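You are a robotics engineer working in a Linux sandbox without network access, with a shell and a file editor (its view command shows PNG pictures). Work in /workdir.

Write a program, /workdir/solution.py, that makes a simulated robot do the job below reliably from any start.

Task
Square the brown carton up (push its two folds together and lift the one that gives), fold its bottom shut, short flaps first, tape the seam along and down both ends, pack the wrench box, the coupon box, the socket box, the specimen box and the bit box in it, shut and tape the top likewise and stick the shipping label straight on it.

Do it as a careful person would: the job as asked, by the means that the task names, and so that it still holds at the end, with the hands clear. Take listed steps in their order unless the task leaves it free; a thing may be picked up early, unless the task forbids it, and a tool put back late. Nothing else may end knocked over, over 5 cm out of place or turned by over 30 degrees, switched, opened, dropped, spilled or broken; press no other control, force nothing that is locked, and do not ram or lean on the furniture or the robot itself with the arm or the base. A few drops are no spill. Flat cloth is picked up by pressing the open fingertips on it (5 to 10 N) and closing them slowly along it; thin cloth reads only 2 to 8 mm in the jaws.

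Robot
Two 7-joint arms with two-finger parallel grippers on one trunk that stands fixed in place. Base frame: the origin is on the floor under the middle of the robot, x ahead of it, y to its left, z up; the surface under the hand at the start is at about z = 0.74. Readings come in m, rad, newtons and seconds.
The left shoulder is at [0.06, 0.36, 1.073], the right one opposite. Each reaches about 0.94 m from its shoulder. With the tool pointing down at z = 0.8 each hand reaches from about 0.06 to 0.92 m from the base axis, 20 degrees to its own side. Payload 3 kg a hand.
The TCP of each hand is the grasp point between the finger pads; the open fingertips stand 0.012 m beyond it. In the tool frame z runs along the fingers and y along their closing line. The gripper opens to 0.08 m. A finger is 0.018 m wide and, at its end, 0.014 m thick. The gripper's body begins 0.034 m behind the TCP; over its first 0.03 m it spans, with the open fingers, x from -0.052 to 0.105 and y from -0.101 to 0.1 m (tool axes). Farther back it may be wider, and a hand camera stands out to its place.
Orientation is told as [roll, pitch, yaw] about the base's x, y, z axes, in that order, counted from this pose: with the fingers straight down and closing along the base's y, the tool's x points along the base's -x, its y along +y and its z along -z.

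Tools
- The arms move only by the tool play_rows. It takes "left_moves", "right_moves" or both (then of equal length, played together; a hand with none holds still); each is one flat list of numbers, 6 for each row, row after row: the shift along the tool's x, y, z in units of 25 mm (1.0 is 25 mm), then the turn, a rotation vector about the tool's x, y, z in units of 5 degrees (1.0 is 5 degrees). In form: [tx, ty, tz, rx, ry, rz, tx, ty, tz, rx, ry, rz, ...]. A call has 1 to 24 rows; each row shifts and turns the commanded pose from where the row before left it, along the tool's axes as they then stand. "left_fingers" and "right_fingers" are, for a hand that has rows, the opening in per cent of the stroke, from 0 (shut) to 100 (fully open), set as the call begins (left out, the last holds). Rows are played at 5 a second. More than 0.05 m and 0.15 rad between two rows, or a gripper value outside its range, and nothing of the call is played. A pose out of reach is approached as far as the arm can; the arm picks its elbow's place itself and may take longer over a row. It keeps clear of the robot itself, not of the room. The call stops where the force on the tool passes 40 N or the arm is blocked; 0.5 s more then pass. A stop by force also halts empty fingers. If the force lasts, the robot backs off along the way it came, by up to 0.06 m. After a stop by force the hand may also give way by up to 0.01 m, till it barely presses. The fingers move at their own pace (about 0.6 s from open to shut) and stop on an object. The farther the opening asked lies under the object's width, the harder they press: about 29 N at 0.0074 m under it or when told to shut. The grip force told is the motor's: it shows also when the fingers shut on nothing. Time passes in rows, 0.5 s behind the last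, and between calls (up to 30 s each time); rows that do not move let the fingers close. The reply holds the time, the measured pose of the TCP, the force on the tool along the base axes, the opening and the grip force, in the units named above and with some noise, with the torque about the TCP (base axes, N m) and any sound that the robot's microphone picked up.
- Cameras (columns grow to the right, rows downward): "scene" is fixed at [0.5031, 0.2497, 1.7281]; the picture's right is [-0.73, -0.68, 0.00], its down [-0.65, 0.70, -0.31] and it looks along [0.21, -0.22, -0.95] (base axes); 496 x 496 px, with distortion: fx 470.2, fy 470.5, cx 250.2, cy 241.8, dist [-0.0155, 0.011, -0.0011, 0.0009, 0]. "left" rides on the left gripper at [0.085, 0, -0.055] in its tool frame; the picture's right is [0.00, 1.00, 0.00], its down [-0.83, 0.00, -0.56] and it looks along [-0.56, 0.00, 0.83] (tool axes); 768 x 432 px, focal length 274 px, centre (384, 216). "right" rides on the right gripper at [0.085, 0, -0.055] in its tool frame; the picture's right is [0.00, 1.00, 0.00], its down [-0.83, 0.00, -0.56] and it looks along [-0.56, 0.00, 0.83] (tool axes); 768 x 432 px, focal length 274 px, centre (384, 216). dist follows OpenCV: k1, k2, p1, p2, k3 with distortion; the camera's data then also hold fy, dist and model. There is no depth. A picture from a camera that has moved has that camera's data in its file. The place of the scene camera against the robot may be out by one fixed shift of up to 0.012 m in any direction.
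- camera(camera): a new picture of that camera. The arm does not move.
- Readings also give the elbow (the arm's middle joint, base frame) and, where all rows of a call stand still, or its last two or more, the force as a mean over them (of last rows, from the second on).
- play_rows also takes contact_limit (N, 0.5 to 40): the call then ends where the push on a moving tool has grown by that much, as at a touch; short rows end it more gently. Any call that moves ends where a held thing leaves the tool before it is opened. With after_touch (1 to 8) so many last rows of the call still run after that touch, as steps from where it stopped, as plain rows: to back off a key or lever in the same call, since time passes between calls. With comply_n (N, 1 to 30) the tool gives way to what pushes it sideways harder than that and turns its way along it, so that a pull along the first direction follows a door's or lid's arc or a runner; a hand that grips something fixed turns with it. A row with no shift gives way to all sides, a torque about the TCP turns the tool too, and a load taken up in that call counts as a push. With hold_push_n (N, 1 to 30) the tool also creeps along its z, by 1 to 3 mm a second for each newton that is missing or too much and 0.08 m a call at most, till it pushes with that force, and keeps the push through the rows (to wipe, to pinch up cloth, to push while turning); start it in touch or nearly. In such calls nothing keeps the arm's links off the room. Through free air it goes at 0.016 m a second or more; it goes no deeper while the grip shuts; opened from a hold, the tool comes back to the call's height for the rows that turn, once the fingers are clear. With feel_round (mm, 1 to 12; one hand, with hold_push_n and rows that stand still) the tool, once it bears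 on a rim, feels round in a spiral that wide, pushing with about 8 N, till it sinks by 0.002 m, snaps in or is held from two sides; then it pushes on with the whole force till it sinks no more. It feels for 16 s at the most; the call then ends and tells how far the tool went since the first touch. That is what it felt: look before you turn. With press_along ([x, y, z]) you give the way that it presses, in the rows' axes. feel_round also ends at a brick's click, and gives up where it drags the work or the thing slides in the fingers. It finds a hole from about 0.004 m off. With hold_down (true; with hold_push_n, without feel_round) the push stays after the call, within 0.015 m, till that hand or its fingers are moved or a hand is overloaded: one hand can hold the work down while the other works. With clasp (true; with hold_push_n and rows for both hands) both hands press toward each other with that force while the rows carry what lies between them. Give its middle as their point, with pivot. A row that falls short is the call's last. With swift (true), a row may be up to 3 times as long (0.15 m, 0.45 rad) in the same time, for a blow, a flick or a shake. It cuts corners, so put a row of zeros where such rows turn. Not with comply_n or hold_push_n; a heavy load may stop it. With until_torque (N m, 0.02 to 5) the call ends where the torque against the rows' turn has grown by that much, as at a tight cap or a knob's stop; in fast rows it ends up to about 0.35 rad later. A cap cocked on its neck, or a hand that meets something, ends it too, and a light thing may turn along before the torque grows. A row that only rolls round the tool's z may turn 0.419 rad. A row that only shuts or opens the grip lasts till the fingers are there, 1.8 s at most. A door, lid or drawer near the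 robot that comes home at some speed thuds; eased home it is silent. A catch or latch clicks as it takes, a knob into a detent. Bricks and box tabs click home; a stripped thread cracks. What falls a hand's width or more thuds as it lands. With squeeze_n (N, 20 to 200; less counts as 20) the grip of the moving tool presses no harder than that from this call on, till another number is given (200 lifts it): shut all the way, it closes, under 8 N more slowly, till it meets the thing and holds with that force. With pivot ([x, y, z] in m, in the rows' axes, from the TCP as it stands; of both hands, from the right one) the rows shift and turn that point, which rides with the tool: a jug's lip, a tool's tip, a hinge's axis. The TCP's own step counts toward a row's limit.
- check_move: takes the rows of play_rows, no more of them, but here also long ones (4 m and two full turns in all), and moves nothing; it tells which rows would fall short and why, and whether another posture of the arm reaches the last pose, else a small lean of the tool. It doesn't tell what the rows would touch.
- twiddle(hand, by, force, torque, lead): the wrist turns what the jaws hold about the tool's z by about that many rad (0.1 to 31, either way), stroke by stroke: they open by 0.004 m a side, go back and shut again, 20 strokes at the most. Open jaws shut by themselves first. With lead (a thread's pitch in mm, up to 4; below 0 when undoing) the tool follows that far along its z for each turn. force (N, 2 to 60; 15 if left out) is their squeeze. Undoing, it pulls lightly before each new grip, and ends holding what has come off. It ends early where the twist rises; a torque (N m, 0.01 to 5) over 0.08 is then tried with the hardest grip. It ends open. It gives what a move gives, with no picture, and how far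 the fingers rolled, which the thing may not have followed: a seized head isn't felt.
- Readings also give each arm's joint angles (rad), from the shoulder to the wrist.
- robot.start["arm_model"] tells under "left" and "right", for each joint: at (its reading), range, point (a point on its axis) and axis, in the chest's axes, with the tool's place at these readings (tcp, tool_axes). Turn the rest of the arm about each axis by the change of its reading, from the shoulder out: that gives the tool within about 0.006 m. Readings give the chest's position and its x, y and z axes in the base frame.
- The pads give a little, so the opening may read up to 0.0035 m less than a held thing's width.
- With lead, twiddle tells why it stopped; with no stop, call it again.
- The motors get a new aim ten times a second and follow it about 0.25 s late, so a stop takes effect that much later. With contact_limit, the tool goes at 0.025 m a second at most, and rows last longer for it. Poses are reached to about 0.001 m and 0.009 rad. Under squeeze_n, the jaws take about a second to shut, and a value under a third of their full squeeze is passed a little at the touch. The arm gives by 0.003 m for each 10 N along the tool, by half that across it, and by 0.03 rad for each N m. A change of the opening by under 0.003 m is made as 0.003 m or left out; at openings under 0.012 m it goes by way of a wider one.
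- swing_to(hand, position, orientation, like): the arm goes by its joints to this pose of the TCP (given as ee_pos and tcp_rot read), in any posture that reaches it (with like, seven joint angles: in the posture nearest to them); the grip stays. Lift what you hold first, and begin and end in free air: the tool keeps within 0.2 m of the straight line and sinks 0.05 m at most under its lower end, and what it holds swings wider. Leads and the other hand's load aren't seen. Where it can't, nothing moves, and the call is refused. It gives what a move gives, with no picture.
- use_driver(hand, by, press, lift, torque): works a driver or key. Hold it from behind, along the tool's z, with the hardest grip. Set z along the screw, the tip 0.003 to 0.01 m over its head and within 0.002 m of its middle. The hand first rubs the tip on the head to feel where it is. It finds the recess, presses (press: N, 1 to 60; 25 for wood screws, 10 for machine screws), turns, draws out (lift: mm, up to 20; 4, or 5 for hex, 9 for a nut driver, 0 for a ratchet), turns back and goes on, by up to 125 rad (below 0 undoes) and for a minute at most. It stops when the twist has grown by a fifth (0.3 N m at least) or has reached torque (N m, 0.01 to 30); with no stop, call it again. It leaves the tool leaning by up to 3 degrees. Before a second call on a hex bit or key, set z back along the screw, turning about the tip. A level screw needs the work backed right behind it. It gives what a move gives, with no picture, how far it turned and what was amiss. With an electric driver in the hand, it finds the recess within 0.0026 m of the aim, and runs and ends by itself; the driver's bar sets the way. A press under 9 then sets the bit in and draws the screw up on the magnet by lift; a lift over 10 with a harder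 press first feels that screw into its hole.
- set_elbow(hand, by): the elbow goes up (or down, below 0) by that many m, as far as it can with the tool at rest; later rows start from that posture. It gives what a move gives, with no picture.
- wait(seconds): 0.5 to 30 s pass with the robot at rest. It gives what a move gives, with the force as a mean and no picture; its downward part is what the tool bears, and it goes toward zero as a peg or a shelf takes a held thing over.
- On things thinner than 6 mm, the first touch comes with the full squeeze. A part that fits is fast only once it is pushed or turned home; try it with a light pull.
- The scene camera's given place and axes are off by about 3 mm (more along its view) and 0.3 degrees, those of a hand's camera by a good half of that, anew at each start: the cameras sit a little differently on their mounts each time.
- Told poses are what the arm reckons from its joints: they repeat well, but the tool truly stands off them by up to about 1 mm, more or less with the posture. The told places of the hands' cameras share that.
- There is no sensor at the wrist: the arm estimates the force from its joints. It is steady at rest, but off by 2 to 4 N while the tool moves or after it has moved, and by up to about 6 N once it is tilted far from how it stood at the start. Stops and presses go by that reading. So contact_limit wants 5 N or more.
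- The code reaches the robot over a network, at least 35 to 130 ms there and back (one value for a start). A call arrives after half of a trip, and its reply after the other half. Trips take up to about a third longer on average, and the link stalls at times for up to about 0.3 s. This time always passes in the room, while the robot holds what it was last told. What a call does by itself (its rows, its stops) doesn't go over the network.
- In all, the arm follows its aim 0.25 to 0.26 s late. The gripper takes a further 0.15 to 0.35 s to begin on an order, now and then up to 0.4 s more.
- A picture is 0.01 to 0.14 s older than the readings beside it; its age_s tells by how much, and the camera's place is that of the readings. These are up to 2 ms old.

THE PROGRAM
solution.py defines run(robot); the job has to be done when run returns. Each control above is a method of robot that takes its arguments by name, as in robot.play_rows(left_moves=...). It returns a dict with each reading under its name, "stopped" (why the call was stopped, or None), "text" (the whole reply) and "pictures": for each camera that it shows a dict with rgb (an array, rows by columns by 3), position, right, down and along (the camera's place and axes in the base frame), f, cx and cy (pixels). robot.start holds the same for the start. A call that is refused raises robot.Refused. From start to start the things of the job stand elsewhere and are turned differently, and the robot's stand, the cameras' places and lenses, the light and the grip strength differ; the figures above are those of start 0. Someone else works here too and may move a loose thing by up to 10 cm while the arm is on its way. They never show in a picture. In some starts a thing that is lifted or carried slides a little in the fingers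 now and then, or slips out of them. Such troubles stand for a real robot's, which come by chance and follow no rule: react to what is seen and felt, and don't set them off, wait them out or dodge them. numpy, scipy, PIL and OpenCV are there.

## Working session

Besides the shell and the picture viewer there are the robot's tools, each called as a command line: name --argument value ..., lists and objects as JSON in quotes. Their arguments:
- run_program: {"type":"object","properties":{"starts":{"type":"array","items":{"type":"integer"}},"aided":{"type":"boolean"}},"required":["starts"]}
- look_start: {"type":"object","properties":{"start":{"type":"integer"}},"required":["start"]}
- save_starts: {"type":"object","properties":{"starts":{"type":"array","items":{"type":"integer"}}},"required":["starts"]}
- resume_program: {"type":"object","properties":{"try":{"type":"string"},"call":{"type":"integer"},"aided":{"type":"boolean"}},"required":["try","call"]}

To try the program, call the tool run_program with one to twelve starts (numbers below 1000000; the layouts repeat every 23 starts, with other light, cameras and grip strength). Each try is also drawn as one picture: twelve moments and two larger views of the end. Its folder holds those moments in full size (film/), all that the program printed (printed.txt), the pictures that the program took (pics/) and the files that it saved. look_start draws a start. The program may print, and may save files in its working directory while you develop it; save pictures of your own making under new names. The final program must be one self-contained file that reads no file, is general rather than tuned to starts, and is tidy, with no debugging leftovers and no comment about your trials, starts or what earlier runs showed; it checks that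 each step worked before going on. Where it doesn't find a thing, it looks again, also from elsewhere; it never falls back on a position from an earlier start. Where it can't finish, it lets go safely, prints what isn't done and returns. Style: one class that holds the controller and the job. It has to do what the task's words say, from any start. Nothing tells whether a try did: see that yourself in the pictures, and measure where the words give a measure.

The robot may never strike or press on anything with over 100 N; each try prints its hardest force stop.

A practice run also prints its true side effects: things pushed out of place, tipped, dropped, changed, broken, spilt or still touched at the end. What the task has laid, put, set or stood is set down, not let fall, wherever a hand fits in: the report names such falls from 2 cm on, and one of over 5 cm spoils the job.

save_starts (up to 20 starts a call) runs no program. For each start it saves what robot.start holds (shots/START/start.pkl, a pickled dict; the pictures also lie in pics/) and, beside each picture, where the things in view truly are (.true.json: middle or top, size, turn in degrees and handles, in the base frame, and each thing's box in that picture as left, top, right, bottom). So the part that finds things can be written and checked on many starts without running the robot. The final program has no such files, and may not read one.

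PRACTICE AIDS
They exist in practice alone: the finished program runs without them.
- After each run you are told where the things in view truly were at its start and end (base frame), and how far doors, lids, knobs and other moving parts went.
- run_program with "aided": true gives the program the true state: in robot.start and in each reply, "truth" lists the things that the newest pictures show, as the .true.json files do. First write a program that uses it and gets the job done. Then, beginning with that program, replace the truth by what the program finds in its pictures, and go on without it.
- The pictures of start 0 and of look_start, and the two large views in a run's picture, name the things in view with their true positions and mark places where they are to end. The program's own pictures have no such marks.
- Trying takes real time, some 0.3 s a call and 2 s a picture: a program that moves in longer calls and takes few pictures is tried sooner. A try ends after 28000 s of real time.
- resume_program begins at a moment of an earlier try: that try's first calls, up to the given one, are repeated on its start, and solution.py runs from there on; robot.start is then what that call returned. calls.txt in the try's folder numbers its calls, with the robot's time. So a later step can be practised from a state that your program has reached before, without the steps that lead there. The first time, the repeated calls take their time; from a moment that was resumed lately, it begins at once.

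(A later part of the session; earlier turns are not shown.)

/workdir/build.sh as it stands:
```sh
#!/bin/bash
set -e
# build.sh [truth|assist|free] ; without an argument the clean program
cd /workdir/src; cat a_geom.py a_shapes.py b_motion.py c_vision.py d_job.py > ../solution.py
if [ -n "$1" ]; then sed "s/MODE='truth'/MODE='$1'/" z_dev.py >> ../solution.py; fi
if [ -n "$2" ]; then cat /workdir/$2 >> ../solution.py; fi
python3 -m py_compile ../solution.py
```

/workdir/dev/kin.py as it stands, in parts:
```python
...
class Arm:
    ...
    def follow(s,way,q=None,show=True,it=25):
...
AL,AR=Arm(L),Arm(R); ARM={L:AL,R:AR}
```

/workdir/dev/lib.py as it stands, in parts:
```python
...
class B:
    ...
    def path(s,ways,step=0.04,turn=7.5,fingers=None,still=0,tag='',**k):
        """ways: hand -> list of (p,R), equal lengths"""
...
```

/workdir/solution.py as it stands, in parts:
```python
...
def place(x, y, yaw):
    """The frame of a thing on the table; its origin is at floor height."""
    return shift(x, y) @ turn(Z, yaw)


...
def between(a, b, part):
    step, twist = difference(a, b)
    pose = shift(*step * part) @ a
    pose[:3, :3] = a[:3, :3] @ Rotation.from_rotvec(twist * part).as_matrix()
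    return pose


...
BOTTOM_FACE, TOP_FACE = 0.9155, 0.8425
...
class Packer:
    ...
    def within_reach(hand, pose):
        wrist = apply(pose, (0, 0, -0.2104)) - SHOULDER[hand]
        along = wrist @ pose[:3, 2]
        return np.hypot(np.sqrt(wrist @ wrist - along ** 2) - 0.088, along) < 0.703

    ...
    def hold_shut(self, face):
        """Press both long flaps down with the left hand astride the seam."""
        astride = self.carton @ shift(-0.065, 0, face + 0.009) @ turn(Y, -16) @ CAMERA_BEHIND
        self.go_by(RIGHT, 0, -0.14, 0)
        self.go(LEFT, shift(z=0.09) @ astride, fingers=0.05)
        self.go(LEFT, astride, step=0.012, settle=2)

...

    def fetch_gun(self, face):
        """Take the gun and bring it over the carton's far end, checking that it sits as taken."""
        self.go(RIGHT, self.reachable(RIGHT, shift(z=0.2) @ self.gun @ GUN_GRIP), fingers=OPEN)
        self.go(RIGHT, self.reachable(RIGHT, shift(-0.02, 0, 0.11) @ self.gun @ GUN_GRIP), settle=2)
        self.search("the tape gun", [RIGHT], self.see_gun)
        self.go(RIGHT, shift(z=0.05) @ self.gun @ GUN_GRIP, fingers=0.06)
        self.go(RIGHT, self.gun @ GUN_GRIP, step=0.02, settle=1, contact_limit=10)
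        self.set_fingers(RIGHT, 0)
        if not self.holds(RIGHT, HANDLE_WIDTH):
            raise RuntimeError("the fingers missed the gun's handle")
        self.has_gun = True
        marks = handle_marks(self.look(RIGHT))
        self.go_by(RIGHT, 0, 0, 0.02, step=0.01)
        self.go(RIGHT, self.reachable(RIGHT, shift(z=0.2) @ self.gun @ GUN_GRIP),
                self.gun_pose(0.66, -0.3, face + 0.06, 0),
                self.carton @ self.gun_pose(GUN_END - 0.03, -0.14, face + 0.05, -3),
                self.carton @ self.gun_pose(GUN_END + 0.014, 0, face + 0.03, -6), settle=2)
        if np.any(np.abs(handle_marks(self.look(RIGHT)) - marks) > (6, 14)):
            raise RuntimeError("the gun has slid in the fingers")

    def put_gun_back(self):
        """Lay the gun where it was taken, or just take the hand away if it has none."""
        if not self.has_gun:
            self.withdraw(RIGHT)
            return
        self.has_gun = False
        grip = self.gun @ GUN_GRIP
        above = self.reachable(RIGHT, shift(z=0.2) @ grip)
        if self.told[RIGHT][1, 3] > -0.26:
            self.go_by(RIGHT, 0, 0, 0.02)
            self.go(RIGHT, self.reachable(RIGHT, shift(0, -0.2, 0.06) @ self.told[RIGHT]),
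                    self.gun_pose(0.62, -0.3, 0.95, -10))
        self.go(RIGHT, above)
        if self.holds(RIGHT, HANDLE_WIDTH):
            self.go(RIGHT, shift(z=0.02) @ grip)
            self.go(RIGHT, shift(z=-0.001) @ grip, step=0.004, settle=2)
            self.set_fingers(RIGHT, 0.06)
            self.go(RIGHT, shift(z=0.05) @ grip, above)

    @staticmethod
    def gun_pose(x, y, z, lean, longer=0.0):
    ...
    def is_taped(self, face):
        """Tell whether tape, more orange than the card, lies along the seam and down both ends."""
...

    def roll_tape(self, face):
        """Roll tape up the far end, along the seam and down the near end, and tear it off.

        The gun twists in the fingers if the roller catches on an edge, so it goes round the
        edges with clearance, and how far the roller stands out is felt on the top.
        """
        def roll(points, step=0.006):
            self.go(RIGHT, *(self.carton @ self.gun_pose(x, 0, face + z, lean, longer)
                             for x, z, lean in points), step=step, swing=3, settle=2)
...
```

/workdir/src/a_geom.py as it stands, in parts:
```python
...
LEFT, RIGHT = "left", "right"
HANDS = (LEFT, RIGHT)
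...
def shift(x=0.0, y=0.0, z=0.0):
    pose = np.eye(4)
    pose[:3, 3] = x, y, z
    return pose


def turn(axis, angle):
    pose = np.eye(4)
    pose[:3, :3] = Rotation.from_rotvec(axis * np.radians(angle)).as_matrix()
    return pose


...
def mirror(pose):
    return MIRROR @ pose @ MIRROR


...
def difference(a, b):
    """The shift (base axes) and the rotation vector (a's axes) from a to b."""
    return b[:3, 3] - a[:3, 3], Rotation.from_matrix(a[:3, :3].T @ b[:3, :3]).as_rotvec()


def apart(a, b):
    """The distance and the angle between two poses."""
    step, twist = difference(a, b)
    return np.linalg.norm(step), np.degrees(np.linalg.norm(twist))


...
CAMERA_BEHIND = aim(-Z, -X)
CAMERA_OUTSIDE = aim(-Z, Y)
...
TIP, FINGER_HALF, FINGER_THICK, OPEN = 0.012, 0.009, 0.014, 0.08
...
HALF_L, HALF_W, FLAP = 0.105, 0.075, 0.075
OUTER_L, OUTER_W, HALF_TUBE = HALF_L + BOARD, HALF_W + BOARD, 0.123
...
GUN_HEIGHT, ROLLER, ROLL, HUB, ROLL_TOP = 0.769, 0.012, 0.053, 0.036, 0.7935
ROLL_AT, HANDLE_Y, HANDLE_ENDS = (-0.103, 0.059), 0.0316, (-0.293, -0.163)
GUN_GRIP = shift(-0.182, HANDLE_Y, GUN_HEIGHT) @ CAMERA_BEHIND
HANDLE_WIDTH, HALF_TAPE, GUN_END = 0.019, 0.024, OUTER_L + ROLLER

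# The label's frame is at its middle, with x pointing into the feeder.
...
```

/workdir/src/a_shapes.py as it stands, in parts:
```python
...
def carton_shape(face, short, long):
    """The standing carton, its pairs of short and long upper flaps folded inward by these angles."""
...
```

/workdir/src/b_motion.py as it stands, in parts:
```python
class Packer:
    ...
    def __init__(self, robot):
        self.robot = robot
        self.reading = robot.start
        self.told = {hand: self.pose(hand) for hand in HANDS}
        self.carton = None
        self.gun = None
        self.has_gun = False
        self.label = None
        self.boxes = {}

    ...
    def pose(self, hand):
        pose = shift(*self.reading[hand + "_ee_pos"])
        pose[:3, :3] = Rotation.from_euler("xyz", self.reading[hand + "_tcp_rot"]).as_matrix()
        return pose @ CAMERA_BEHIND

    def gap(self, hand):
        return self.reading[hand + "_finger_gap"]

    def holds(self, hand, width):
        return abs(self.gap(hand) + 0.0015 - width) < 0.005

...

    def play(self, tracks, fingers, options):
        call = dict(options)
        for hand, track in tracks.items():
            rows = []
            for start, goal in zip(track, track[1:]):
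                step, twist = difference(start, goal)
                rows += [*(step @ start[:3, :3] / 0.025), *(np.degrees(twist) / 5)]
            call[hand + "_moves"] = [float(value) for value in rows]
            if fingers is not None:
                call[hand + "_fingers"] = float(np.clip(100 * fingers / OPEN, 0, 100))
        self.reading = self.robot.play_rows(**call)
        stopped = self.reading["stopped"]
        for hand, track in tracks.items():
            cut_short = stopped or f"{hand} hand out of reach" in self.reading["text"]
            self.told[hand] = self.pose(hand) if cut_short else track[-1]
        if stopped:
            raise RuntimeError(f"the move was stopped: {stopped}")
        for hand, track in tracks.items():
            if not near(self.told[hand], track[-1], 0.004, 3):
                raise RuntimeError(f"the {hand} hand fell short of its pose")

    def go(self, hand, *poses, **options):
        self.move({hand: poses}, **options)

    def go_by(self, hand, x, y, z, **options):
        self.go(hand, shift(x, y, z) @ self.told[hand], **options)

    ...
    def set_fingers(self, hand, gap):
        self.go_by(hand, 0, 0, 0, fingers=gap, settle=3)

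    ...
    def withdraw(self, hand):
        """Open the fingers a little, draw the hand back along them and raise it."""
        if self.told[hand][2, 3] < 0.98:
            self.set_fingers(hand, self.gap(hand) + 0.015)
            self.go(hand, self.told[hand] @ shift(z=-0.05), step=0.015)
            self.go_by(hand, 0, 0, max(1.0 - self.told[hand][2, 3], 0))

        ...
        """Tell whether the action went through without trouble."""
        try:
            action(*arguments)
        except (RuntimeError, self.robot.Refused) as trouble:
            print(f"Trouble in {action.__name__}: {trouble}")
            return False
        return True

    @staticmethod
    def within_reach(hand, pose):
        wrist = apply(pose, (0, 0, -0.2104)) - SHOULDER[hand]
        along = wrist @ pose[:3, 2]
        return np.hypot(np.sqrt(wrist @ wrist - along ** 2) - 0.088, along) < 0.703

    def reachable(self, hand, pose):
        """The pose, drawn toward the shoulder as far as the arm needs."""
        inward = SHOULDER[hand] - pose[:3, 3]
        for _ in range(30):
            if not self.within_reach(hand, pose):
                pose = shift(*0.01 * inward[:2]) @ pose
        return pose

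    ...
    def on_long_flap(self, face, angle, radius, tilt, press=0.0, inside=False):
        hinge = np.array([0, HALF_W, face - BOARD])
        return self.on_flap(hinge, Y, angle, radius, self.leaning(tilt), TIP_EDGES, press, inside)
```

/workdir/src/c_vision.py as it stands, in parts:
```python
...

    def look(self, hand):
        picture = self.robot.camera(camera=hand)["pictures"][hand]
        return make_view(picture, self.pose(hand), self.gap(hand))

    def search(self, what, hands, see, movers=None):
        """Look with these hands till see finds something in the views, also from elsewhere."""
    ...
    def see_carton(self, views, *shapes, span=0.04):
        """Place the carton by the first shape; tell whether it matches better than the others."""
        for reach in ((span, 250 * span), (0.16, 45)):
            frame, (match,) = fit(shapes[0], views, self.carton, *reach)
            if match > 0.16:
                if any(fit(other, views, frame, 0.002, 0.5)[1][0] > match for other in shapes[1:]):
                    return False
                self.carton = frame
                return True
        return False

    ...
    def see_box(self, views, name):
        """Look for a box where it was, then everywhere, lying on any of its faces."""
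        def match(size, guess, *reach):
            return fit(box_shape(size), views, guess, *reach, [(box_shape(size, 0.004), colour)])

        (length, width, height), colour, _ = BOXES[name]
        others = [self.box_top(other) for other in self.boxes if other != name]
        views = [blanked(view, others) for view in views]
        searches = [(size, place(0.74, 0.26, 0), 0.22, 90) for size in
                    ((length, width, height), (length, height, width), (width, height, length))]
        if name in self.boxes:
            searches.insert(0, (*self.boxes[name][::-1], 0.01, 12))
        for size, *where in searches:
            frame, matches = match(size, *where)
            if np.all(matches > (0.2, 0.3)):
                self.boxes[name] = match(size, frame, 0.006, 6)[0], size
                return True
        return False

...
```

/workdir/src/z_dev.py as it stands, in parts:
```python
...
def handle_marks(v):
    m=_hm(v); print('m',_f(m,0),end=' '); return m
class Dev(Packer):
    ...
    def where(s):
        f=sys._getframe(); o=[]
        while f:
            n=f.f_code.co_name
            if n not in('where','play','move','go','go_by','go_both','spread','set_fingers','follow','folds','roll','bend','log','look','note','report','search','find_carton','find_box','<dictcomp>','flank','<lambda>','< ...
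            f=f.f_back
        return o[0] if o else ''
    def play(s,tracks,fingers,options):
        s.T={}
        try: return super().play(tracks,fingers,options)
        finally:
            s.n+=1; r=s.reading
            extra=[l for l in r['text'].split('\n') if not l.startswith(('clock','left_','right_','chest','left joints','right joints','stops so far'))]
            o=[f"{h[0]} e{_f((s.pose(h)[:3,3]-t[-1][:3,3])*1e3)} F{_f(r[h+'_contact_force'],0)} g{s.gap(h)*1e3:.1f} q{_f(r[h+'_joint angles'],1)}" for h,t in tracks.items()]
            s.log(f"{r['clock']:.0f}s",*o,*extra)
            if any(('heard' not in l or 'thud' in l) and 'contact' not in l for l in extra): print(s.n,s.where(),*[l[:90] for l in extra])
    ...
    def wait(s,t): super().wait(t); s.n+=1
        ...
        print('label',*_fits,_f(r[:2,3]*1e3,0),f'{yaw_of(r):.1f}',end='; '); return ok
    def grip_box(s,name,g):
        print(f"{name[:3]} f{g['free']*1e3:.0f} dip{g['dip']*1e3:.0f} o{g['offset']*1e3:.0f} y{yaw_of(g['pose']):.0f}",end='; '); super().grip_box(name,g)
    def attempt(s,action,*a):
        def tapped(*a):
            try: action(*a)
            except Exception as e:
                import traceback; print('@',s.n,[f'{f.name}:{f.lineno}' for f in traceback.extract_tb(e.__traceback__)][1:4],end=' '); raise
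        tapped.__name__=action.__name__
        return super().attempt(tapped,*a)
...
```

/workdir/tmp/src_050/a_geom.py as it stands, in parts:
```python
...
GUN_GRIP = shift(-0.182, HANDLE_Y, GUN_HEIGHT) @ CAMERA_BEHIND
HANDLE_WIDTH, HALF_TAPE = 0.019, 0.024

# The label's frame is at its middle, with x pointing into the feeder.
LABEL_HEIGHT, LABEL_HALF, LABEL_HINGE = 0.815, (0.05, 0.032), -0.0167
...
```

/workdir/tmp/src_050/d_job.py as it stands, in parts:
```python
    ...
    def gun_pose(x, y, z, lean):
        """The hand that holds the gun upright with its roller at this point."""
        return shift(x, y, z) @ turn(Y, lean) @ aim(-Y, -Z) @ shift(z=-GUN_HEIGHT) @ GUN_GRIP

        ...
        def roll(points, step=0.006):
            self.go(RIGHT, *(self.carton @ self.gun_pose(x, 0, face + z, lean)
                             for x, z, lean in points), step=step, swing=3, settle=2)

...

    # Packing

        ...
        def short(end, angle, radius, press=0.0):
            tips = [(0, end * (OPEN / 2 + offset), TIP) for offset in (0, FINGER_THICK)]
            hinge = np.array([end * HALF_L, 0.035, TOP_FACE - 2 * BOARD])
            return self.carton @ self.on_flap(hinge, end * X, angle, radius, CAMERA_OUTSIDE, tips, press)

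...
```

```bash
cd /workdir && cp -r src tmp/src_054 && python3 - <<'E'
import re
def sub(f,a,b):
    s=open(f).read(); assert s.count(a)==1,(f,a,s.count(a)); open(f,'w').write(s.replace(a,b))
A,B,C,D='src/a_geom.py','src/b_motion.py','src/c_vision.py','src/d_job.py'
sub(A,"GUN_GRIP = shift(-0.182, HANDLE_Y, GUN_HEIGHT) @ CAMERA_BEHIND\n",
"GUN_GRIP = shift(-0.172, HANDLE_Y, GUN_HEIGHT) @ CAMERA_BEHIND\nGUN_LEVEL = shift(0.62, -0.44, 0.95) @ CAMERA_BEHIND\n")
sub(B,"""    def play(self, tracks, fingers, options):
        call = dict(options)
""","""    def play(self, tracks, fingers, options, tries=3):
        call = dict(options)
""")
sub(B,"""        self.reading = self.robot.play_rows(**call)
        stopped""","""        try:
            self.reading = self.robot.play_rows(**call)
        except self.robot.Refused:
            self.wait(0.5)
            self.told.update({hand: self.pose(hand) for hand in tracks})
            if tries == 1:
                raise
            left_off = np.argmin(sum(
                np.array([apart(self.told[hand], pose) for pose in track[1:]]) @ (1, 0.005)
                for hand, track in tracks.items()))
            self.play({hand: [self.told[hand], *track[1 + left_off:]] for hand, track in tracks.items()},
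                      fingers, options, tries - 1)
            return
        stopped""")
sub(C,"""    def look(self, hand):
        picture""","""    def look(self, hand):
        \"\"\"Take a picture; an open hand at rest is free, so its told place is set right.\"\"\"
        if self.gap(hand) > OPEN - 0.002:
            self.told[hand] = shift(*difference(self.told[hand], self.pose(hand))[0]) @ self.told[hand]
        picture""")
sub(C,"if match > 0.16:","if match > 0.145:")
sub(C,"if np.all(matches > (0.2, 0.3)):\n                self.boxes","if matches[1] > 0.3 and matches @ (1, 0.1) > 0.22:\n                self.boxes")
s=open(D).read()
i=s.index("    def fetch_gun"); j=s.index("    @staticmethod\n    def gun_pose")
s=s[:i]+'''    def fetch_gun(self, face):
        """Take the gun and bring it over the carton's far end, checking that it sits as taken."""
        self.go(RIGHT, self.reachable(RIGHT, shift(z=0.2) @ self.gun @ GUN_GRIP), fingers=OPEN)
        self.go(RIGHT, self.reachable(RIGHT, shift(-0.03, 0, 0.11) @ self.gun @ GUN_GRIP), settle=2)
        self.search("the tape gun", [RIGHT], self.see_gun)
        grip = self.gun @ GUN_GRIP
        self.go(RIGHT, shift(z=0.05) @ grip, fingers=0.06)
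        self.go(RIGHT, grip, step=0.02, settle=1, contact_limit=10)
        self.set_fingers(RIGHT, 0)
        if not self.holds(RIGHT, HANDLE_WIDTH):
            raise RuntimeError("the fingers missed the gun's handle")
        self.has_gun = True
        marks = handle_marks(self.look(RIGHT))
        self.go(RIGHT, *(shift(z=z) @ grip for z in (0.005, 0.015, 0.03, 0.05, 0.075, 0.1)), GUN_LEVEL,
                self.gun_pose(0.64, -0.3, face + 0.06, 0),
                self.carton @ self.gun_pose(GUN_END - 0.03, -0.14, face + 0.05, -3),
                self.carton @ self.gun_pose(GUN_END + 0.014, 0, face + 0.03, -6), settle=2)
        if np.any(np.abs(handle_marks(self.look(RIGHT)) - marks) > (6, 14)):
            raise RuntimeError("the gun has slid in the fingers")

    def put_gun_back(self):
        """Lay the gun where it was taken, or just take the hand away if it has none."""
        if not self.has_gun:
            self.withdraw(RIGHT)
            return
        self.has_gun = False
        grip = self.gun @ GUN_GRIP
        if self.told[RIGHT][1, 3] > -0.26:
            away = 0.02 * np.sign(self.told[RIGHT][0, 3] - self.carton[0, 3])
            self.go(RIGHT, *(self.reachable(RIGHT, shift(away, y, z) @ self.told[RIGHT])
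                             for y, z in ((0, 0.02), (-0.2, 0.08))),
                    self.gun_pose(0.62, -0.3, 0.95, -10))
        self.go(RIGHT, GUN_LEVEL)
        if self.holds(RIGHT, HANDLE_WIDTH):
            self.go(RIGHT, *(shift(z=z) @ grip for z in (0.1, 0.07, 0.045, 0.025, 0.012)))
            self.go(RIGHT, shift(z=-0.001) @ grip, step=0.004, settle=2)
            self.set_fingers(RIGHT, 0.06)
            self.go(RIGHT, shift(z=0.06) @ grip, self.reachable(RIGHT, shift(z=0.2) @ grip))

'''+s[j:]
i=s.index("    def roll_tape"); j=s.index("    # Packing")
s=s[:i]+'''    def roll(self, face, points, step=0.006):
        """Lead the roller through points (x, z, lean) of the seam; return how far the arm gives."""
        self.go(RIGHT, *(self.carton @ self.gun_pose(x, 0, face + z, lean, self.gun_longer)
                         for x, z, lean in points), step=step, swing=3, settle=2)
        return difference(self.told[RIGHT], self.pose(RIGHT))[0]

    def feel(self, face, point, inward):
        """Press the roller in at a point till the arm gives; return the depth and the give."""
        def press(depth):
            return self.roll(face, [point + depth * inward[[0, 2, 1]]], 0.004) @ inward

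        free = press(-0.005)
        for depth in (0.002, 0.005, 0.008, 0.011):
            give = free - press(depth)
            if give > 0.0017:
                break
        return depth, give

    def start_strip(self, face):
        """Roll tape up the far end and onto the seam.

        The gun twists in the fingers if the roller catches on an edge, so it goes round the
        edges with clearance, and how far the roller stands out is felt on the top.
        """
        self.fetch_gun(face)
        self.gun_longer = 0.0
        self.roll(face, [(GUN_END + 0.014, -0.06, -3)], 0.025)
        self.roll(face, [(GUN_END - 0.008, -0.06, 0)])
        self.roll(face, [(GUN_END - 0.008, ROLLER + 0.002, 0)])
        depth, give = self.feel(face, (OUTER_L - 0.008, ROLLER, 0), -Z)
        if give < 0.001:
            raise RuntimeError("the gun's roller does not meet the carton")
        self.gun_longer = give - depth
        self.roll(face, [(OUTER_L - 0.012, ON_TOP, 0), (OUTER_L - 0.06, ON_TOP, 0)])

    def finish_strip(self, face):
        """With the left hand beside the seam, roll on and down the near end, and tear off."""
        hold = self.carton @ self.on_long_flap(face, 90, 0.025, 45, 0.006)
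        self.go_by(LEFT, 0, 0, 0.03)
        self.go(LEFT, self.carton @ shift(-0.06, 0.14, face + 0.08) @ turn(Z, 45) @ CAMERA_OUTSIDE)
        self.go(LEFT, shift(0, 0.03, 0.03) @ hold, shift(z=0.01) @ hold, fingers=OPEN)
        self.go(LEFT, hold, step=0.005, settle=1)
        self.roll(face, [(0, ON_TOP, -5), (-0.055, ON_TOP, -20), (-HALF_L, ON_TOP, -35)])
        self.roll(face, [(0.003 - GUN_END, ROLLER - 0.004, -45), (-0.003 - GUN_END, 0.002, -55),
                         (-0.005 - GUN_END, -0.008, -65)], 0.004)
        depth, _ = self.feel(face, (-GUN_END, -0.012, -65), X)
        self.roll(face, [(depth + 0.001 - GUN_END, -0.03, -65), (depth + 0.002 - GUN_END, -0.065, -65)])
        self.roll(face, [(-GUN_END - 0.012 * k, 0.002 * k - 0.065, 5 * k - 65) for k in range(1, 10)], 0.012)

    def tape_seam(self, face):
        """Tape the seam that the left hand holds shut; lay another strip if one falls short."""
        for _ in range(5):
            self.go(RIGHT, self.carton @ shift(0.04, -0.2, face + 0.1) @ mirror(CAMERA_OUTSIDE),
                    fingers=OPEN, settle=2)
            self.search("the carton held shut", HANDS, lambda views: self.see_carton(
                views, carton_shape(face, 90, 90), span=0.02), movers=[RIGHT])
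            if not self.attempt(self.start_strip, face):
                self.put_gun_back()
                continue
            self.attempt(self.finish_strip, face)
            self.go_by(LEFT, 0, 0, 0.02)
            self.go_by(LEFT, 0, 0.1, 0.08)
            self.put_gun_back()
            if self.is_taped(face):
                return
            self.hold_shut(face)
        raise RuntimeError("the tape does not cover the seam and both ends")

'''+s[j:]
open(D,'w').write(s)
sub(A,"HANDLE_WIDTH, HALF_TAPE, GUN_END = 0.019, 0.024, OUTER_L + ROLLER\n","HANDLE_WIDTH, HALF_TAPE = 0.019, 0.024\nGUN_END, ON_TOP = OUTER_L + ROLLER, ROLLER - 0.003\n")
sub(B,"        self.has_gun = False\n","        self.has_gun = False\n        self.gun_longer = 0.0\n")
Zf='src/z_dev.py'
sub(Zf,"    def play(s,tracks,fingers,options):\n        s.T={}\n        try: return super().play(tracks,fingers,options)",
"    def feel(s,*a):\n        d,g=super().feel(*a); print(f'feel {d*1e3:.0f}/{g*1e3:.1f}',end=' '); return d,g\n    def play(s,tracks,fingers,options,*more):\n        s.T={}\n        if more: print(s.n,s.where(),'REFUSED')\n        try: return super().play(tracks,fingers,options,*more)")
sub(Zf,"'roll','bend'","'roll','press','feel','bend'")
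sub(Zf,"g{s.gap(h)*1e3:.1f} q","g{s.gap(h)*1e3:.1f}/{r[h+'_grasp_force']:.0f} q")
sub(Zf,"    def grip_box(s,name,g):","    def put_gun_back(s):\n        print(f\"G{s.reading['right_grasp_force']:.0f}\",end='; '); super().put_gun_back()\n    def grip_box(s,name,g):")
E
./build.sh dev && cat dev/kin.py | head -60
```

```text
import pickle, numpy as np, sys
sys.path.insert(0,'/workdir/dev')
from lib import *
S=pickle.load(open('/workdir/shots/0/start.pkl','rb')); CH=np.array(S['chest position'])
def rodr(a,t):
    K=np.array([[0,-a[2],a[1]],[a[2],0,-a[0]],[-a[1],a[0],0]]); return np.eye(3)+np.sin(t)*K+(1-np.cos(t))*K@K
class Arm:
    def __init__(s,h):
        m=S['arm_model'][h]; s.at=np.array(m['at']); s.rng=np.array(m['range']); s.pt=np.array(m['point'])+CH
        s.ax=np.array([unit(a) for a in m['axis']]); s.tcp=np.array(m['tcp'])+CH; s.Q=Rot.from_matrix(np.array(m['tool_axes']).T).as_matrix()
    def fk(s,q):
        Q=np.eye(3);t=np.zeros(3);P=[];A=[]
        for i in range(7):
            P.append(Q@s.pt[i]+t);A.append(Q@s.ax[i]);r=rodr(s.ax[i],q[i]-s.at[i]);t=t+Q@(s.pt[i]-r@s.pt[i]);Q=Q@r
        return Q@s.tcp+t,Q@s.Q,np.array(P),np.array(A)
    def ik(s,p,Q,q,it=60,k=0.05):
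        q=np.array(q,float);mid=s.rng.mean(1);half=(s.rng[:,1]-s.rng[:,0])/2
        for n in range(it):
            a,Bq,P,A=s.fk(q);e=np.r_[p-a,0.3*Rot.from_matrix(Q@Bq.T).as_rotvec()]
            J=np.vstack([np.cross(A,a-P).T,0.3*A.T]);Ji=J.T@np.linalg.inv(J@J.T+1e-4*np.eye(6))
            g=-((q-mid)/half)**7*(n<it-10)
            d=Ji@e+(np.eye(7)-Ji@J)@g*k*4; d*=min(1,0.2/np.abs(d).max()); q=np.clip(q+d,s.rng[:,0]+0.02,s.rng[:,1]-0.02)
        return q,np.linalg.norm(e)
    def margin(s,q): return np.minimum(q-s.rng[:,0],s.rng[:,1]-q)
    def follow(s,way,q=None,show=True,it=25):
        q=s.at if q is None else q; p0,Q0=s.fk(q)[:2]
        for p,Q in way:
            rv=Rot.from_matrix(Q0.T@Q).as_rotvec(); n=int(max(1,np.linalg.norm(p-p0)/0.05,np.linalg.norm(rv)/0.2)); worst=0; mm=9
            for j in range(1,n+1):
                q,e=s.ik(p0+(p-p0)*j/n,Q0@Rot.from_rotvec(rv*j/n).as_matrix(),q,it); worst=max(worst,e); mm=min(mm,s.margin(q).min())
            p0,Q0=p,Q
            if show:
                P=s.fk(q)[2]; print(f3(p,2),'q',f3(q,2),f'err {e*1e3:.0f}/{worst*1e3:.0f} marg {s.margin(q).min():.2f}(j{s.margin(q).argmin()+1})/{mm:.2f}','elb',f3(P[3],2),'wr',f3(P[5],2))
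        return q
AL,AR=Arm(L),Arm(R); ARM={L:AL,R:AR}
```

```bash
cd /workdir && cat > tmp/k3.py <<'E'
import sys; sys.path.insert(0,'/workdir/dev'); sys.path.insert(0,'/workdir')
import kin, numpy as np
from solution import *
P=Packer
for gun in (place(0.98,-0.53,10),place(0.86,-0.42,26)):
  for face in (BOTTOM_FACE,TOP_FACE):
    C=place(0.68,-0.06,0); grip=gun@GUN_GRIP
    way=[shift(z=0.1)@grip,grip,shift(z=0.1)@grip,GUN_LEVEL,P.gun_pose(0.64,-0.3,face+0.06,0),C@P.gun_pose(GUN_END-0.03,-0.14,face+0.05,-3),C@P.gun_pose(GUN_END+0.014,0,face+0.03,-6)]
    print([all(P.within_reach(RIGHT,between(a,b,t)) for t in np.linspace(0,1,15)) for a,b in zip(way,way[1:])])
    kin.AR.follow([(w[:3,3],w[:3,:3]) for w in way])
E
python3 tmp/k3.py | cut -c1-130
```

```text
[True, True, True, True, True, True]
[0.81 -0.53 0.87] q [-0.20 0.93 -0.04 1.17 0.04 1.05 -0.41] err 0/0 marg 0.80(j2)/0.80 elb [0.36 -0.42 1.20] wr [0.72 -0.51 1.08]
[0.81 -0.53 0.77] q [-0.20 1.11 -0.04 1.11 0.04 0.93 -0.41] err 0/0 marg 0.62(j2)/0.62 elb [0.37 -0.43 1.14] wr [0.72 -0.51 0.98]
[0.81 -0.53 0.87] q [-0.20 0.93 -0.04 1.17 0.04 1.05 -0.41] err 0/0 marg 0.80(j2)/0.80 elb [0.36 -0.42 1.20] wr [0.72 -0.51 1.08]
[0.62 -0.44 0.95] q [-0.07 0.21 -0.07 2.14 0.02 0.80 -0.16] err 0/0 marg 0.90(j4)/0.90 elb [0.20 -0.38 1.37] wr [0.53 -0.43 1.16]
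[0.67 -0.30 1.15] q [-0.29 0.37 0.03 1.78 1.41 1.79 0.98] err 0/0 marg 1.10(j7)/1.04 elb [0.24 -0.41 1.34] wr [0.60 -0.51 1.20]
[0.79 -0.20 1.14] q [-0.15 0.72 0.12 1.27 1.47 1.59 1.10] err 0/0 marg 0.98(j7)/0.98 elb [0.33 -0.39 1.26] wr [0.71 -0.41 1.17]
[0.83 -0.06 1.12] q [0.04 0.93 0.18 0.99 1.48 1.38 1.13] err 0/0 marg 0.80(j2)/0.80 elb [0.36 -0.33 1.20] wr [0.74 -0.27 1.15]
[True, True, True, True, True, True]
[0.81 -0.53 0.87] q [-0.20 0.93 -0.04 1.17 0.04 1.05 -0.41] err 0/0 marg 0.80(j2)/0.80 elb [0.36 -0.42 1.20] wr [0.72 -0.51 1.08]
[0.81 -0.53 0.77] q [-0.20 1.11 -0.04 1.11 0.04 0.93 -0.41] err 0/0 marg 0.62(j2)/0.62 elb [0.37 -0.43 1.14] wr [0.72 -0.51 0.98]
[0.81 -0.53 0.87] q [-0.20 0.93 -0.04 1.17 0.04 1.05 -0.41] err 0/0 marg 0.80(j2)/0.80 elb [0.36 -0.42 1.20] wr [0.72 -0.51 1.08]
[0.62 -0.44 0.95] q [-0.07 0.21 -0.07 2.14 0.02 0.80 -0.16] err 0/0 marg 0.90(j4)/0.90 elb [0.20 -0.38 1.37] wr [0.53 -0.43 1.16]
[0.67 -0.30 1.07] q [-0.31 0.48 0.06 1.80 1.38 1.75 0.86] err 0/0 marg 1.22(j7)/1.03 elb [0.27 -0.42 1.32] wr [0.61 -0.51 1.13]
[0.79 -0.20 1.07] q [-0.16 0.81 0.14 1.29 1.45 1.58 0.99] err 0/0 marg 0.92(j2)/0.92 elb [0.34 -0.39 1.23] wr [0.72 -0.41 1.11]
[0.83 -0.06 1.05] q [0.03 1.02 0.20 1.00 1.47 1.37 1.03] err 0/0 marg 0.71(j2)/0.71 elb [0.37 -0.33 1.17] wr [0.75 -0.27 1.08]
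[True, True, True, True, True, True]
[0.69 -0.47 0.87] q [-0.15 0.53 -0.02 1.86 0.02 0.74 -0.63] err 0/0 marg 1.17(j4)/0.98 elb [0.29 -0.40 1.30] wr [0.60 -0.45 1.08]
[0.69 -0.47 0.77] q [-0.15 0.74 -0.02 1.83 0.02 0.58 -0.64] err 0/0 marg 0.99(j2)/0.99 elb [0.33 -0.40 1.25] wr [0.60 -0.45 0.98]
[0.69 -0.47 0.87] q [-0.15 0.53 -0.02 1.86 0.02 0.74 -0.63] err 0/0 marg 1.17(j4)/1.17 elb [0.29 -0.40 1.30] wr [0.60 -0.45 1.08]
[0.62 -0.44 0.95] q [-0.04 0.21 -0.10 2.14 0.03 0.80 -0.16] err 0/0 marg 0.90(j4)/0.90 elb [0.20 -0.37 1.37] wr [0.53 -0.43 1.16]
[0.67 -0.30 1.15] q [-0.27 0.37 0.00 1.78 1.42 1.79 0.98] err 0/0 marg 1.10(j7)/1.04 elb [0.24 -0.41 1.34] wr [0.60 -0.51 1.20]
[0.79 -0.20 1.14] q [-0.13 0.72 0.09 1.27 1.49 1.60 1.10] err 0/0 marg 0.98(j7)/0.98 elb [0.33 -0.39 1.26] wr [0.71 -0.41 1.17]
[0.83 -0.06 1.12] q [0.05 0.93 0.16 0.99 1.50 1.39 1.13] err 0/0 marg 0.80(j2)/0.80 elb [0.36 -0.33 1.20] wr [0.74 -0.27 1.15]
[True, True, True, True, True, True]
[0.69 -0.47 0.87] q [-0.15 0.53 -0.02 1.86 0.02 0.74 -0.63] err 0/0 marg 1.17(j4)/0.98 elb [0.29 -0.40 1.30] wr [0.60 -0.45 1.08]
[0.69 -0.47 0.77] q [-0.15 0.74 -0.02 1.83 0.02 0.58 -0.64] err 0/0 marg 0.99(j2)/0.99 elb [0.33 -0.40 1.25] wr [0.60 -0.45 0.98]
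[0.69 -0.47 0.87] q [-0.15 0.53 -0.02 1.86 0.02 0.74 -0.63] err 0/0 marg 1.17(j4)/1.17 elb [0.29 -0.40 1.30] wr [0.60 -0.45 1.08]
[0.62 -0.44 0.95] q [-0.04 0.21 -0.10 2.14 0.03 0.80 -0.16] err 0/0 marg 0.90(j4)/0.90 elb [0.20 -0.37 1.37] wr [0.53 -0.43 1.16]
[0.67 -0.30 1.07] q [-0.29 0.47 0.03 1.80 1.39 1.76 0.86] err 0/0 marg 1.22(j7)/1.03 elb [0.27 -0.42 1.32] wr [0.61 -0.51 1.13]
[0.79 -0.20 1.07] q [-0.15 0.81 0.12 1.29 1.46 1.59 0.99] err 0/0 marg 0.92(j2)/0.92 elb [0.34 -0.39 1.23] wr [0.72 -0.41 1.11]
[0.83 -0.06 1.05] q [0.04 1.02 0.18 1.00 1.49 1.38 1.03] err 0/0 marg 0.71(j2)/0.71 elb [0.37 -0.33 1.17] wr [0.75 -0.27 1.08]
```

run_program --starts '[30,31,27,46,47,48,49,51,52,32,33,34]' --aided true

```text
start 30: the program ran to its end; ended at 784 s after 342 calls; force stops 0; side effects: none; picture: runs/056_start30/film.png
truly, at the start (base frame, m): brown carton middle [0.69, -0.053, 0.742], turned -65.0 degrees; wrench box middle [0.796, 0.321, 0.751], turned -22.0 degrees; brown carton inside top [0.652, -0.071, 0.818], turned -65.0 degrees; coupon box middle [0.721, 0.204, 0.752], turned -77.0 degrees; socket box middle [0.613, 0.258, 0.756], turned -108.0 degrees; specimen box middle [0.795, 0.171, 0.755], turned -85.0 degrees; bit box middle [0.901, 0.129, 0.754], turned -84.0 degrees; shipping label middle [0.872, -0.319, 0.815], turned -102.0 degrees; brown carton back bottom flap middle [0.677, -0.226, 0.751], turned to 0.0 degrees (shut 90.0, open 0.0); brown carton back wall middle [0.755, -0.189, 0.751], turned to 178.0 degrees (shut 90.0, open 0.0); brown carton front bottom flap middle [0.612, -0.09, 0.742], turned to 0.0 degrees (shut 90.0, open 0.0); brown carton left bottom flap middle [0.603, -0.061, 0.748],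 turned to 0.0 degrees (shut 90.0, open 0.0); brown carton left wall middle [0.677, -0.026, 0.748], turned to 2.0 degrees (shut 90.0, open 0.0); brown carton back top flap middle [0.833, -0.151, 0.751], turned to 0.0 degrees (shut 90.0, open 0.0); label feeder middle [0.904, -0.326, 0.777], turned -102.0 degrees; brown carton left top flap middle [0.752, 0.009, 0.748], turned to 0.0 degrees (shut 90.0, open 0.0)
truly, at the end (base frame, m): brown carton middle [0.667, 0.012, 0.79], turned 1.0 degrees; shipping label middle [0.676, -0.026, 0.84], turned -88.0 degrees; brown carton back top flap middle [0.673, -0.103, 0.838], turned to 90.1 degrees (shut 90.0, open 0.0); brown carton front top flap middle [0.668, -0.026, 0.838], turned to 90.2 degrees (shut 90.0, open 0.0); brown carton back wall middle [0.674, -0.142, 0.79], turned to 91.6 degrees (shut 90.0, open 0.0); brown carton left top flap middle [0.602, -0.065, 0.834], turned to 89.9 degrees (shut 90.0, open 0.0); brown carton right top flap middle [0.739, -0.064, 0.834], turned to 89.9 degrees (shut 90.0, open 0.0); brown carton right wall middle [0.777, -0.062, 0.79], turned to 88.4 degrees (shut 90.0, open 0.0); brown carton left wall middle [0.564, -0.067, 0.79], turned to 88.4 degrees (shut 90.0, open 0.0); label feeder middle [0.905, -0.326, 0.777], turned -102.0 degrees; red tape gun middle [0.839, -0.509, 0.769], turned 10.0 degrees; leaflet middle [1.076, 0.034, 0.873], turned -96.0 degrees
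truly, parts that move: brown carton back bottom flap turns from 90 (shut) to 0 (open) degrees: 0 at the start, -2.2 to 90.4 on the way, 90 at the end; brown carton back wall turns from 90 (shut) to 0 (open) degrees: 178 at the start, 45 to 178 on the way, 91.6 at the end; brown carton front bottom flap turns from 90 (shut) to 0 (open) degrees: 0 at the start, 0 to 90.4 on the way, 90 at the end; brown carton left bottom flap turns from 90 (shut) to 0 (open) degrees: 0 at the start, 0 to 150.6 on the way, 89.7 at the end; brown carton left wall turns from 90 (shut) to 0 (open) degrees: 2 at the start, 2 to 97.1 on the way, 88.4 at the end; brown carton back top flap turns from 90 (shut) to 0 (open) degrees: 0 at the start, -143.4 to 90.3 on the way, 90.1 at the end; brown carton left top flap turns from 90 (shut) to 0 (open) degrees: 0 at the start, 0 to 114.7 on the way, 89.9 at the end; brown carton front top flap turns from 90 (shut) to 0 (open) degrees: 0 at the start, -143.9 to 90.3 on the way, 90.2 at the end
31 work_carton:669 carton NOT FOUND [8] [14]
m [43 170] m [43 172] feel 5/3.4 feel 8/2.0 G34; wre f31 dip0 o0 y158; cou f8 dip12 o0 y103; soc f79 dip0 o0 y71; spe f31 dip0 o0 y95; bit f14 dip19 o-15 y7; m [43 167] m [42 170] feel 5/3.7 feel 5/2.5 G34; 320 take_label:1263 label NOT FOUND [26 61 2]
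label [35 81] [5 37] -0.0; label [35 72] [6 40] 0.4; The carton is packed, taped and labelled.

start 31: the program ran to its end; ended at 716 s after 319 calls; force stops 0; side effects: none; picture: runs/056_start31/film.png
truly, at the start (base frame, m): brown carton middle [0.752, -0.014, 0.742], turned -92.0 degrees; wrench box middle [0.783, 0.326, 0.751], turned 4.0 degrees; brown carton inside top [0.71, -0.013, 0.818], turned -92.0 degrees; coupon box middle [0.72, 0.206, 0.752], turned -85.0 degrees; socket box middle [0.625, 0.268, 0.756], turned -79.0 degrees; specimen box middle [0.816, 0.222, 0.755], turned -81.0 degrees; bit box middle [0.883, 0.13, 0.754], turned -111.0 degrees; shipping label middle [0.843, -0.338, 0.815], turned -85.0 degrees; brown carton back bottom flap middle [0.66, -0.161, 0.751], turned to 0.0 degrees (shut 90.0, open 0.0); brown carton back wall middle [0.746, -0.164, 0.751], turned to 178.0 degrees (shut 90.0, open 0.0); brown carton front bottom flap middle [0.666, -0.011, 0.742], turned to 0.0 degrees (shut 90.0, open 0.0); brown carton left bottom flap middle [0.671, 0.019, 0.748], turned to 0.0 degrees (shut 90.0, open 0.0); brown carton left wall middle [0.753, 0.016, 0.748], turned to 2.0 degrees (shut 90.0, open 0.0); brown carton back top flap middle [0.833, -0.167, 0.751], turned to 0.0 degrees (shut 90.0, open 0.0); brown carton front top flap middle [0.838, -0.018, 0.742], turned to 0.0 degrees (shut 90.0, open 0.0); brown carton left top flap middle [0.836, 0.013, 0.748], turned to 0.0 degrees (shut 90.0, open 0.0)
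truly, at the end (base frame, m): brown carton middle [0.664, 0.007, 0.79], turned 4.0 degrees; shipping label middle [0.675, -0.033, 0.84], turned -85.0 degrees; brown carton front top flap middle [0.667, -0.031, 0.838], turned to 90.0 degrees (shut 90.0, open 0.0); brown carton back top flap middle [0.677, -0.108, 0.838], turned to 89.9 degrees (shut 90.0, open 0.0); brown carton back wall middle [0.68, -0.146, 0.79], turned to 92.0 degrees (shut 90.0, open 0.0); brown carton right top flap middle [0.74, -0.066, 0.834], turned to 89.7 degrees (shut 90.0, open 0.0); brown carton left top flap middle [0.603, -0.073, 0.834], turned to 89.7 degrees (shut 90.0, open 0.0); brown carton right wall middle [0.778, -0.062, 0.79], turned to 88.0 degrees (shut 90.0, open 0.0); brown carton left wall middle [0.565, -0.077, 0.79], turned to 88.0 degrees (shut 90.0, open 0.0); label feeder middle [0.876, -0.335, 0.777], turned -85.0 degrees; red tape gun middle [0.751, -0.516, 0.769], turned 3.0 degrees
truly, parts that move: brown carton back bottom flap turns from 90 (shut) to 0 (open) degrees: 0 at the start, -2.2 to 90.4 on the way, 90 at the end; brown carton back wall turns from 90 (shut) to 0 (open) degrees: 178 at the start, 45 to 178 on the way, 92 at the end; brown carton front bottom flap turns from 90 (shut) to 0 (open) degrees: 0 at the start, 0 to 90.3 on the way, 90 at the end; brown carton left bottom flap turns from 90 (shut) to 0 (open) degrees: 0 at the start, 0 to 150.2 on the way, 89.7 at the end; brown carton left wall turns from 90 (shut) to 0 (open) degrees: 2 at the start, 2 to 98.2 on the way, 88 at the end; brown carton back top flap turns from 90 (shut) to 0 (open) degrees: 0 at the start, -142.6 to 90.1 on the way, 89.9 at the end; brown carton front top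 flap turns from 90 (shut) to 0 (open) degrees: 0 at the start, -141.1 to 90.1 on the way, 90 at the end; brown carton left top flap turns from 90 (shut) to 0 (open) degrees: 0 at the start, 0 to 106.2 on the way, 89.7 at the end
m [35 159] m [33 160] feel 2/2.7 feel 8/2.2 G29; wre f20 dip0 o0 y4; cou f22 dip0 o0 y94; soc f72 dip0 o0 y101; spe f51 dip0 o0 y100; bit f12 dip10 o0 y160; 244 tape_seam:1018 carton ok [18] [0.671 -0.076] 5.7 moved [1 -4] err [2.6 -6.8] 1.2d
m [36 161] m [33 163] feel 2/2.2 feel 5/2.2 G29; 297 take_label:1263 label NOT FOUND [16 70 2]
label [39 88] [7 38] 1.1; label [32 56] [5 39] 1.1; The carton is packed, taped and labelled.

start 27: the program ran to its end; ended at 715 s after 327 calls; force stops 1, the hardest at 40 N; side effects: none; picture: runs/056_start27/film.png
truly, at the start (base frame, m): brown carton middle [0.717, -0.027, 0.742], turned -96.0 degrees; wrench box middle [0.71, 0.318, 0.751], turned 29.0 degrees; brown carton inside top [0.675, -0.023, 0.818], turned -96.0 degrees; coupon box middle [0.7, 0.163, 0.752], turned -99.0 degrees; socket box middle [0.597, 0.169, 0.756], turned -92.0 degrees; specimen box middle [0.789, 0.174, 0.755], turned -96.0 degrees; bit box middle [0.867, 0.165, 0.754], turned -54.0 degrees; shipping label middle [0.958, -0.336, 0.815], turned -86.0 degrees; brown carton back bottom flap middle [0.615, -0.167, 0.751], turned to 0.0 degrees (shut 90.0, open 0.0); brown carton back wall middle [0.701, -0.176, 0.751], turned to 178.0 degrees (shut 90.0, open 0.0); brown carton back top flap middle [0.787, -0.185, 0.751], turned to 0.0 degrees (shut 90.0, open 0.0); brown carton front bottom flap middle [0.631, -0.018, 0.742], turned to 0.0 degrees (shut 90.0, open 0.0); brown carton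 left bottom flap middle [0.638, 0.011, 0.748], turned to 0.0 degrees (shut 90.0, open 0.0); brown carton left wall middle [0.72, 0.003, 0.748], turned to 2.0 degrees (shut 90.0, open 0.0); brown carton front top flap middle [0.803, -0.036, 0.742], turned to 0.0 degrees (shut 90.0, open 0.0); brown carton left top flap middle [0.802, -0.006, 0.748], turned to 0.0 degrees (shut 90.0, open 0.0)
truly, at the end (base frame, m): brown carton middle [0.668, 0.012, 0.79], turned 1.0 degrees; shipping label middle [0.679, -0.026, 0.84], turned -89.0 degrees; brown carton back top flap middle [0.675, -0.104, 0.838], turned to 89.9 degrees (shut 90.0, open 0.0); brown carton front top flap middle [0.669, -0.026, 0.838], turned to 90.0 degrees (shut 90.0, open 0.0); brown carton back wall middle [0.675, -0.142, 0.79], turned to 91.8 degrees (shut 90.0, open 0.0); brown carton left top flap middle [0.603, -0.065, 0.834], turned to 89.7 degrees (shut 90.0, open 0.0); brown carton right top flap middle [0.74, -0.065, 0.834], turned to 89.7 degrees (shut 90.0, open 0.0); brown carton left wall middle [0.565, -0.067, 0.79], turned to 88.2 degrees (shut 90.0, open 0.0); brown carton right wall middle [0.778, -0.063, 0.79], turned to 88.2 degrees (shut 90.0, open 0.0); red tape gun middle [0.797, -0.516, 0.769], turned -7.0 degrees; leaflet middle [1.03, 0.022, 0.873], turned -86.0 degrees; label feeder middle [0.991, -0.334, 0.777], turned -86.0 degrees
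truly, parts that move: brown carton back bottom flap turns from 90 (shut) to 0 (open) degrees: 0 at the start, -2.2 to 90.4 on the way, 90 at the end; brown carton back wall turns from 90 (shut) to 0 (open) degrees: 178 at the start, 45 to 178 on the way, 91.8 at the end; brown carton back top flap turns from 90 (shut) to 0 (open) degrees: 0 at the start, -142.8 to 90.1 on the way, 89.9 at the end; brown carton front bottom flap turns from 90 (shut) to 0 (open) degrees: 0 at the start, 0 to 90.4 on the way, 90 at the end; brown carton left bottom flap turns from 90 (shut) to 0 (open) degrees: 0 at the start, 0 to 152.5 on the way, 89.7 at the end; brown carton left wall turns from 90 (shut) to 0 (open) degrees: 2 at the start, 2 to 95.6 on the way, 88.2 at the end; brown carton front top flap turns from 90 (shut) to 0 (open) degrees: 0 at the start, -141.6 to 90.1 on the way, 90 at the end; brown carton left top flap turns from 90 (shut) to 0 (open) degrees: 0 at the start, 0 to 113.7 on the way, 89.7 at the end
3 survey:638 bit ok [17 77] [17 77] [0.948 0.195] -88.6 err [81.0 30.0] -34.6d
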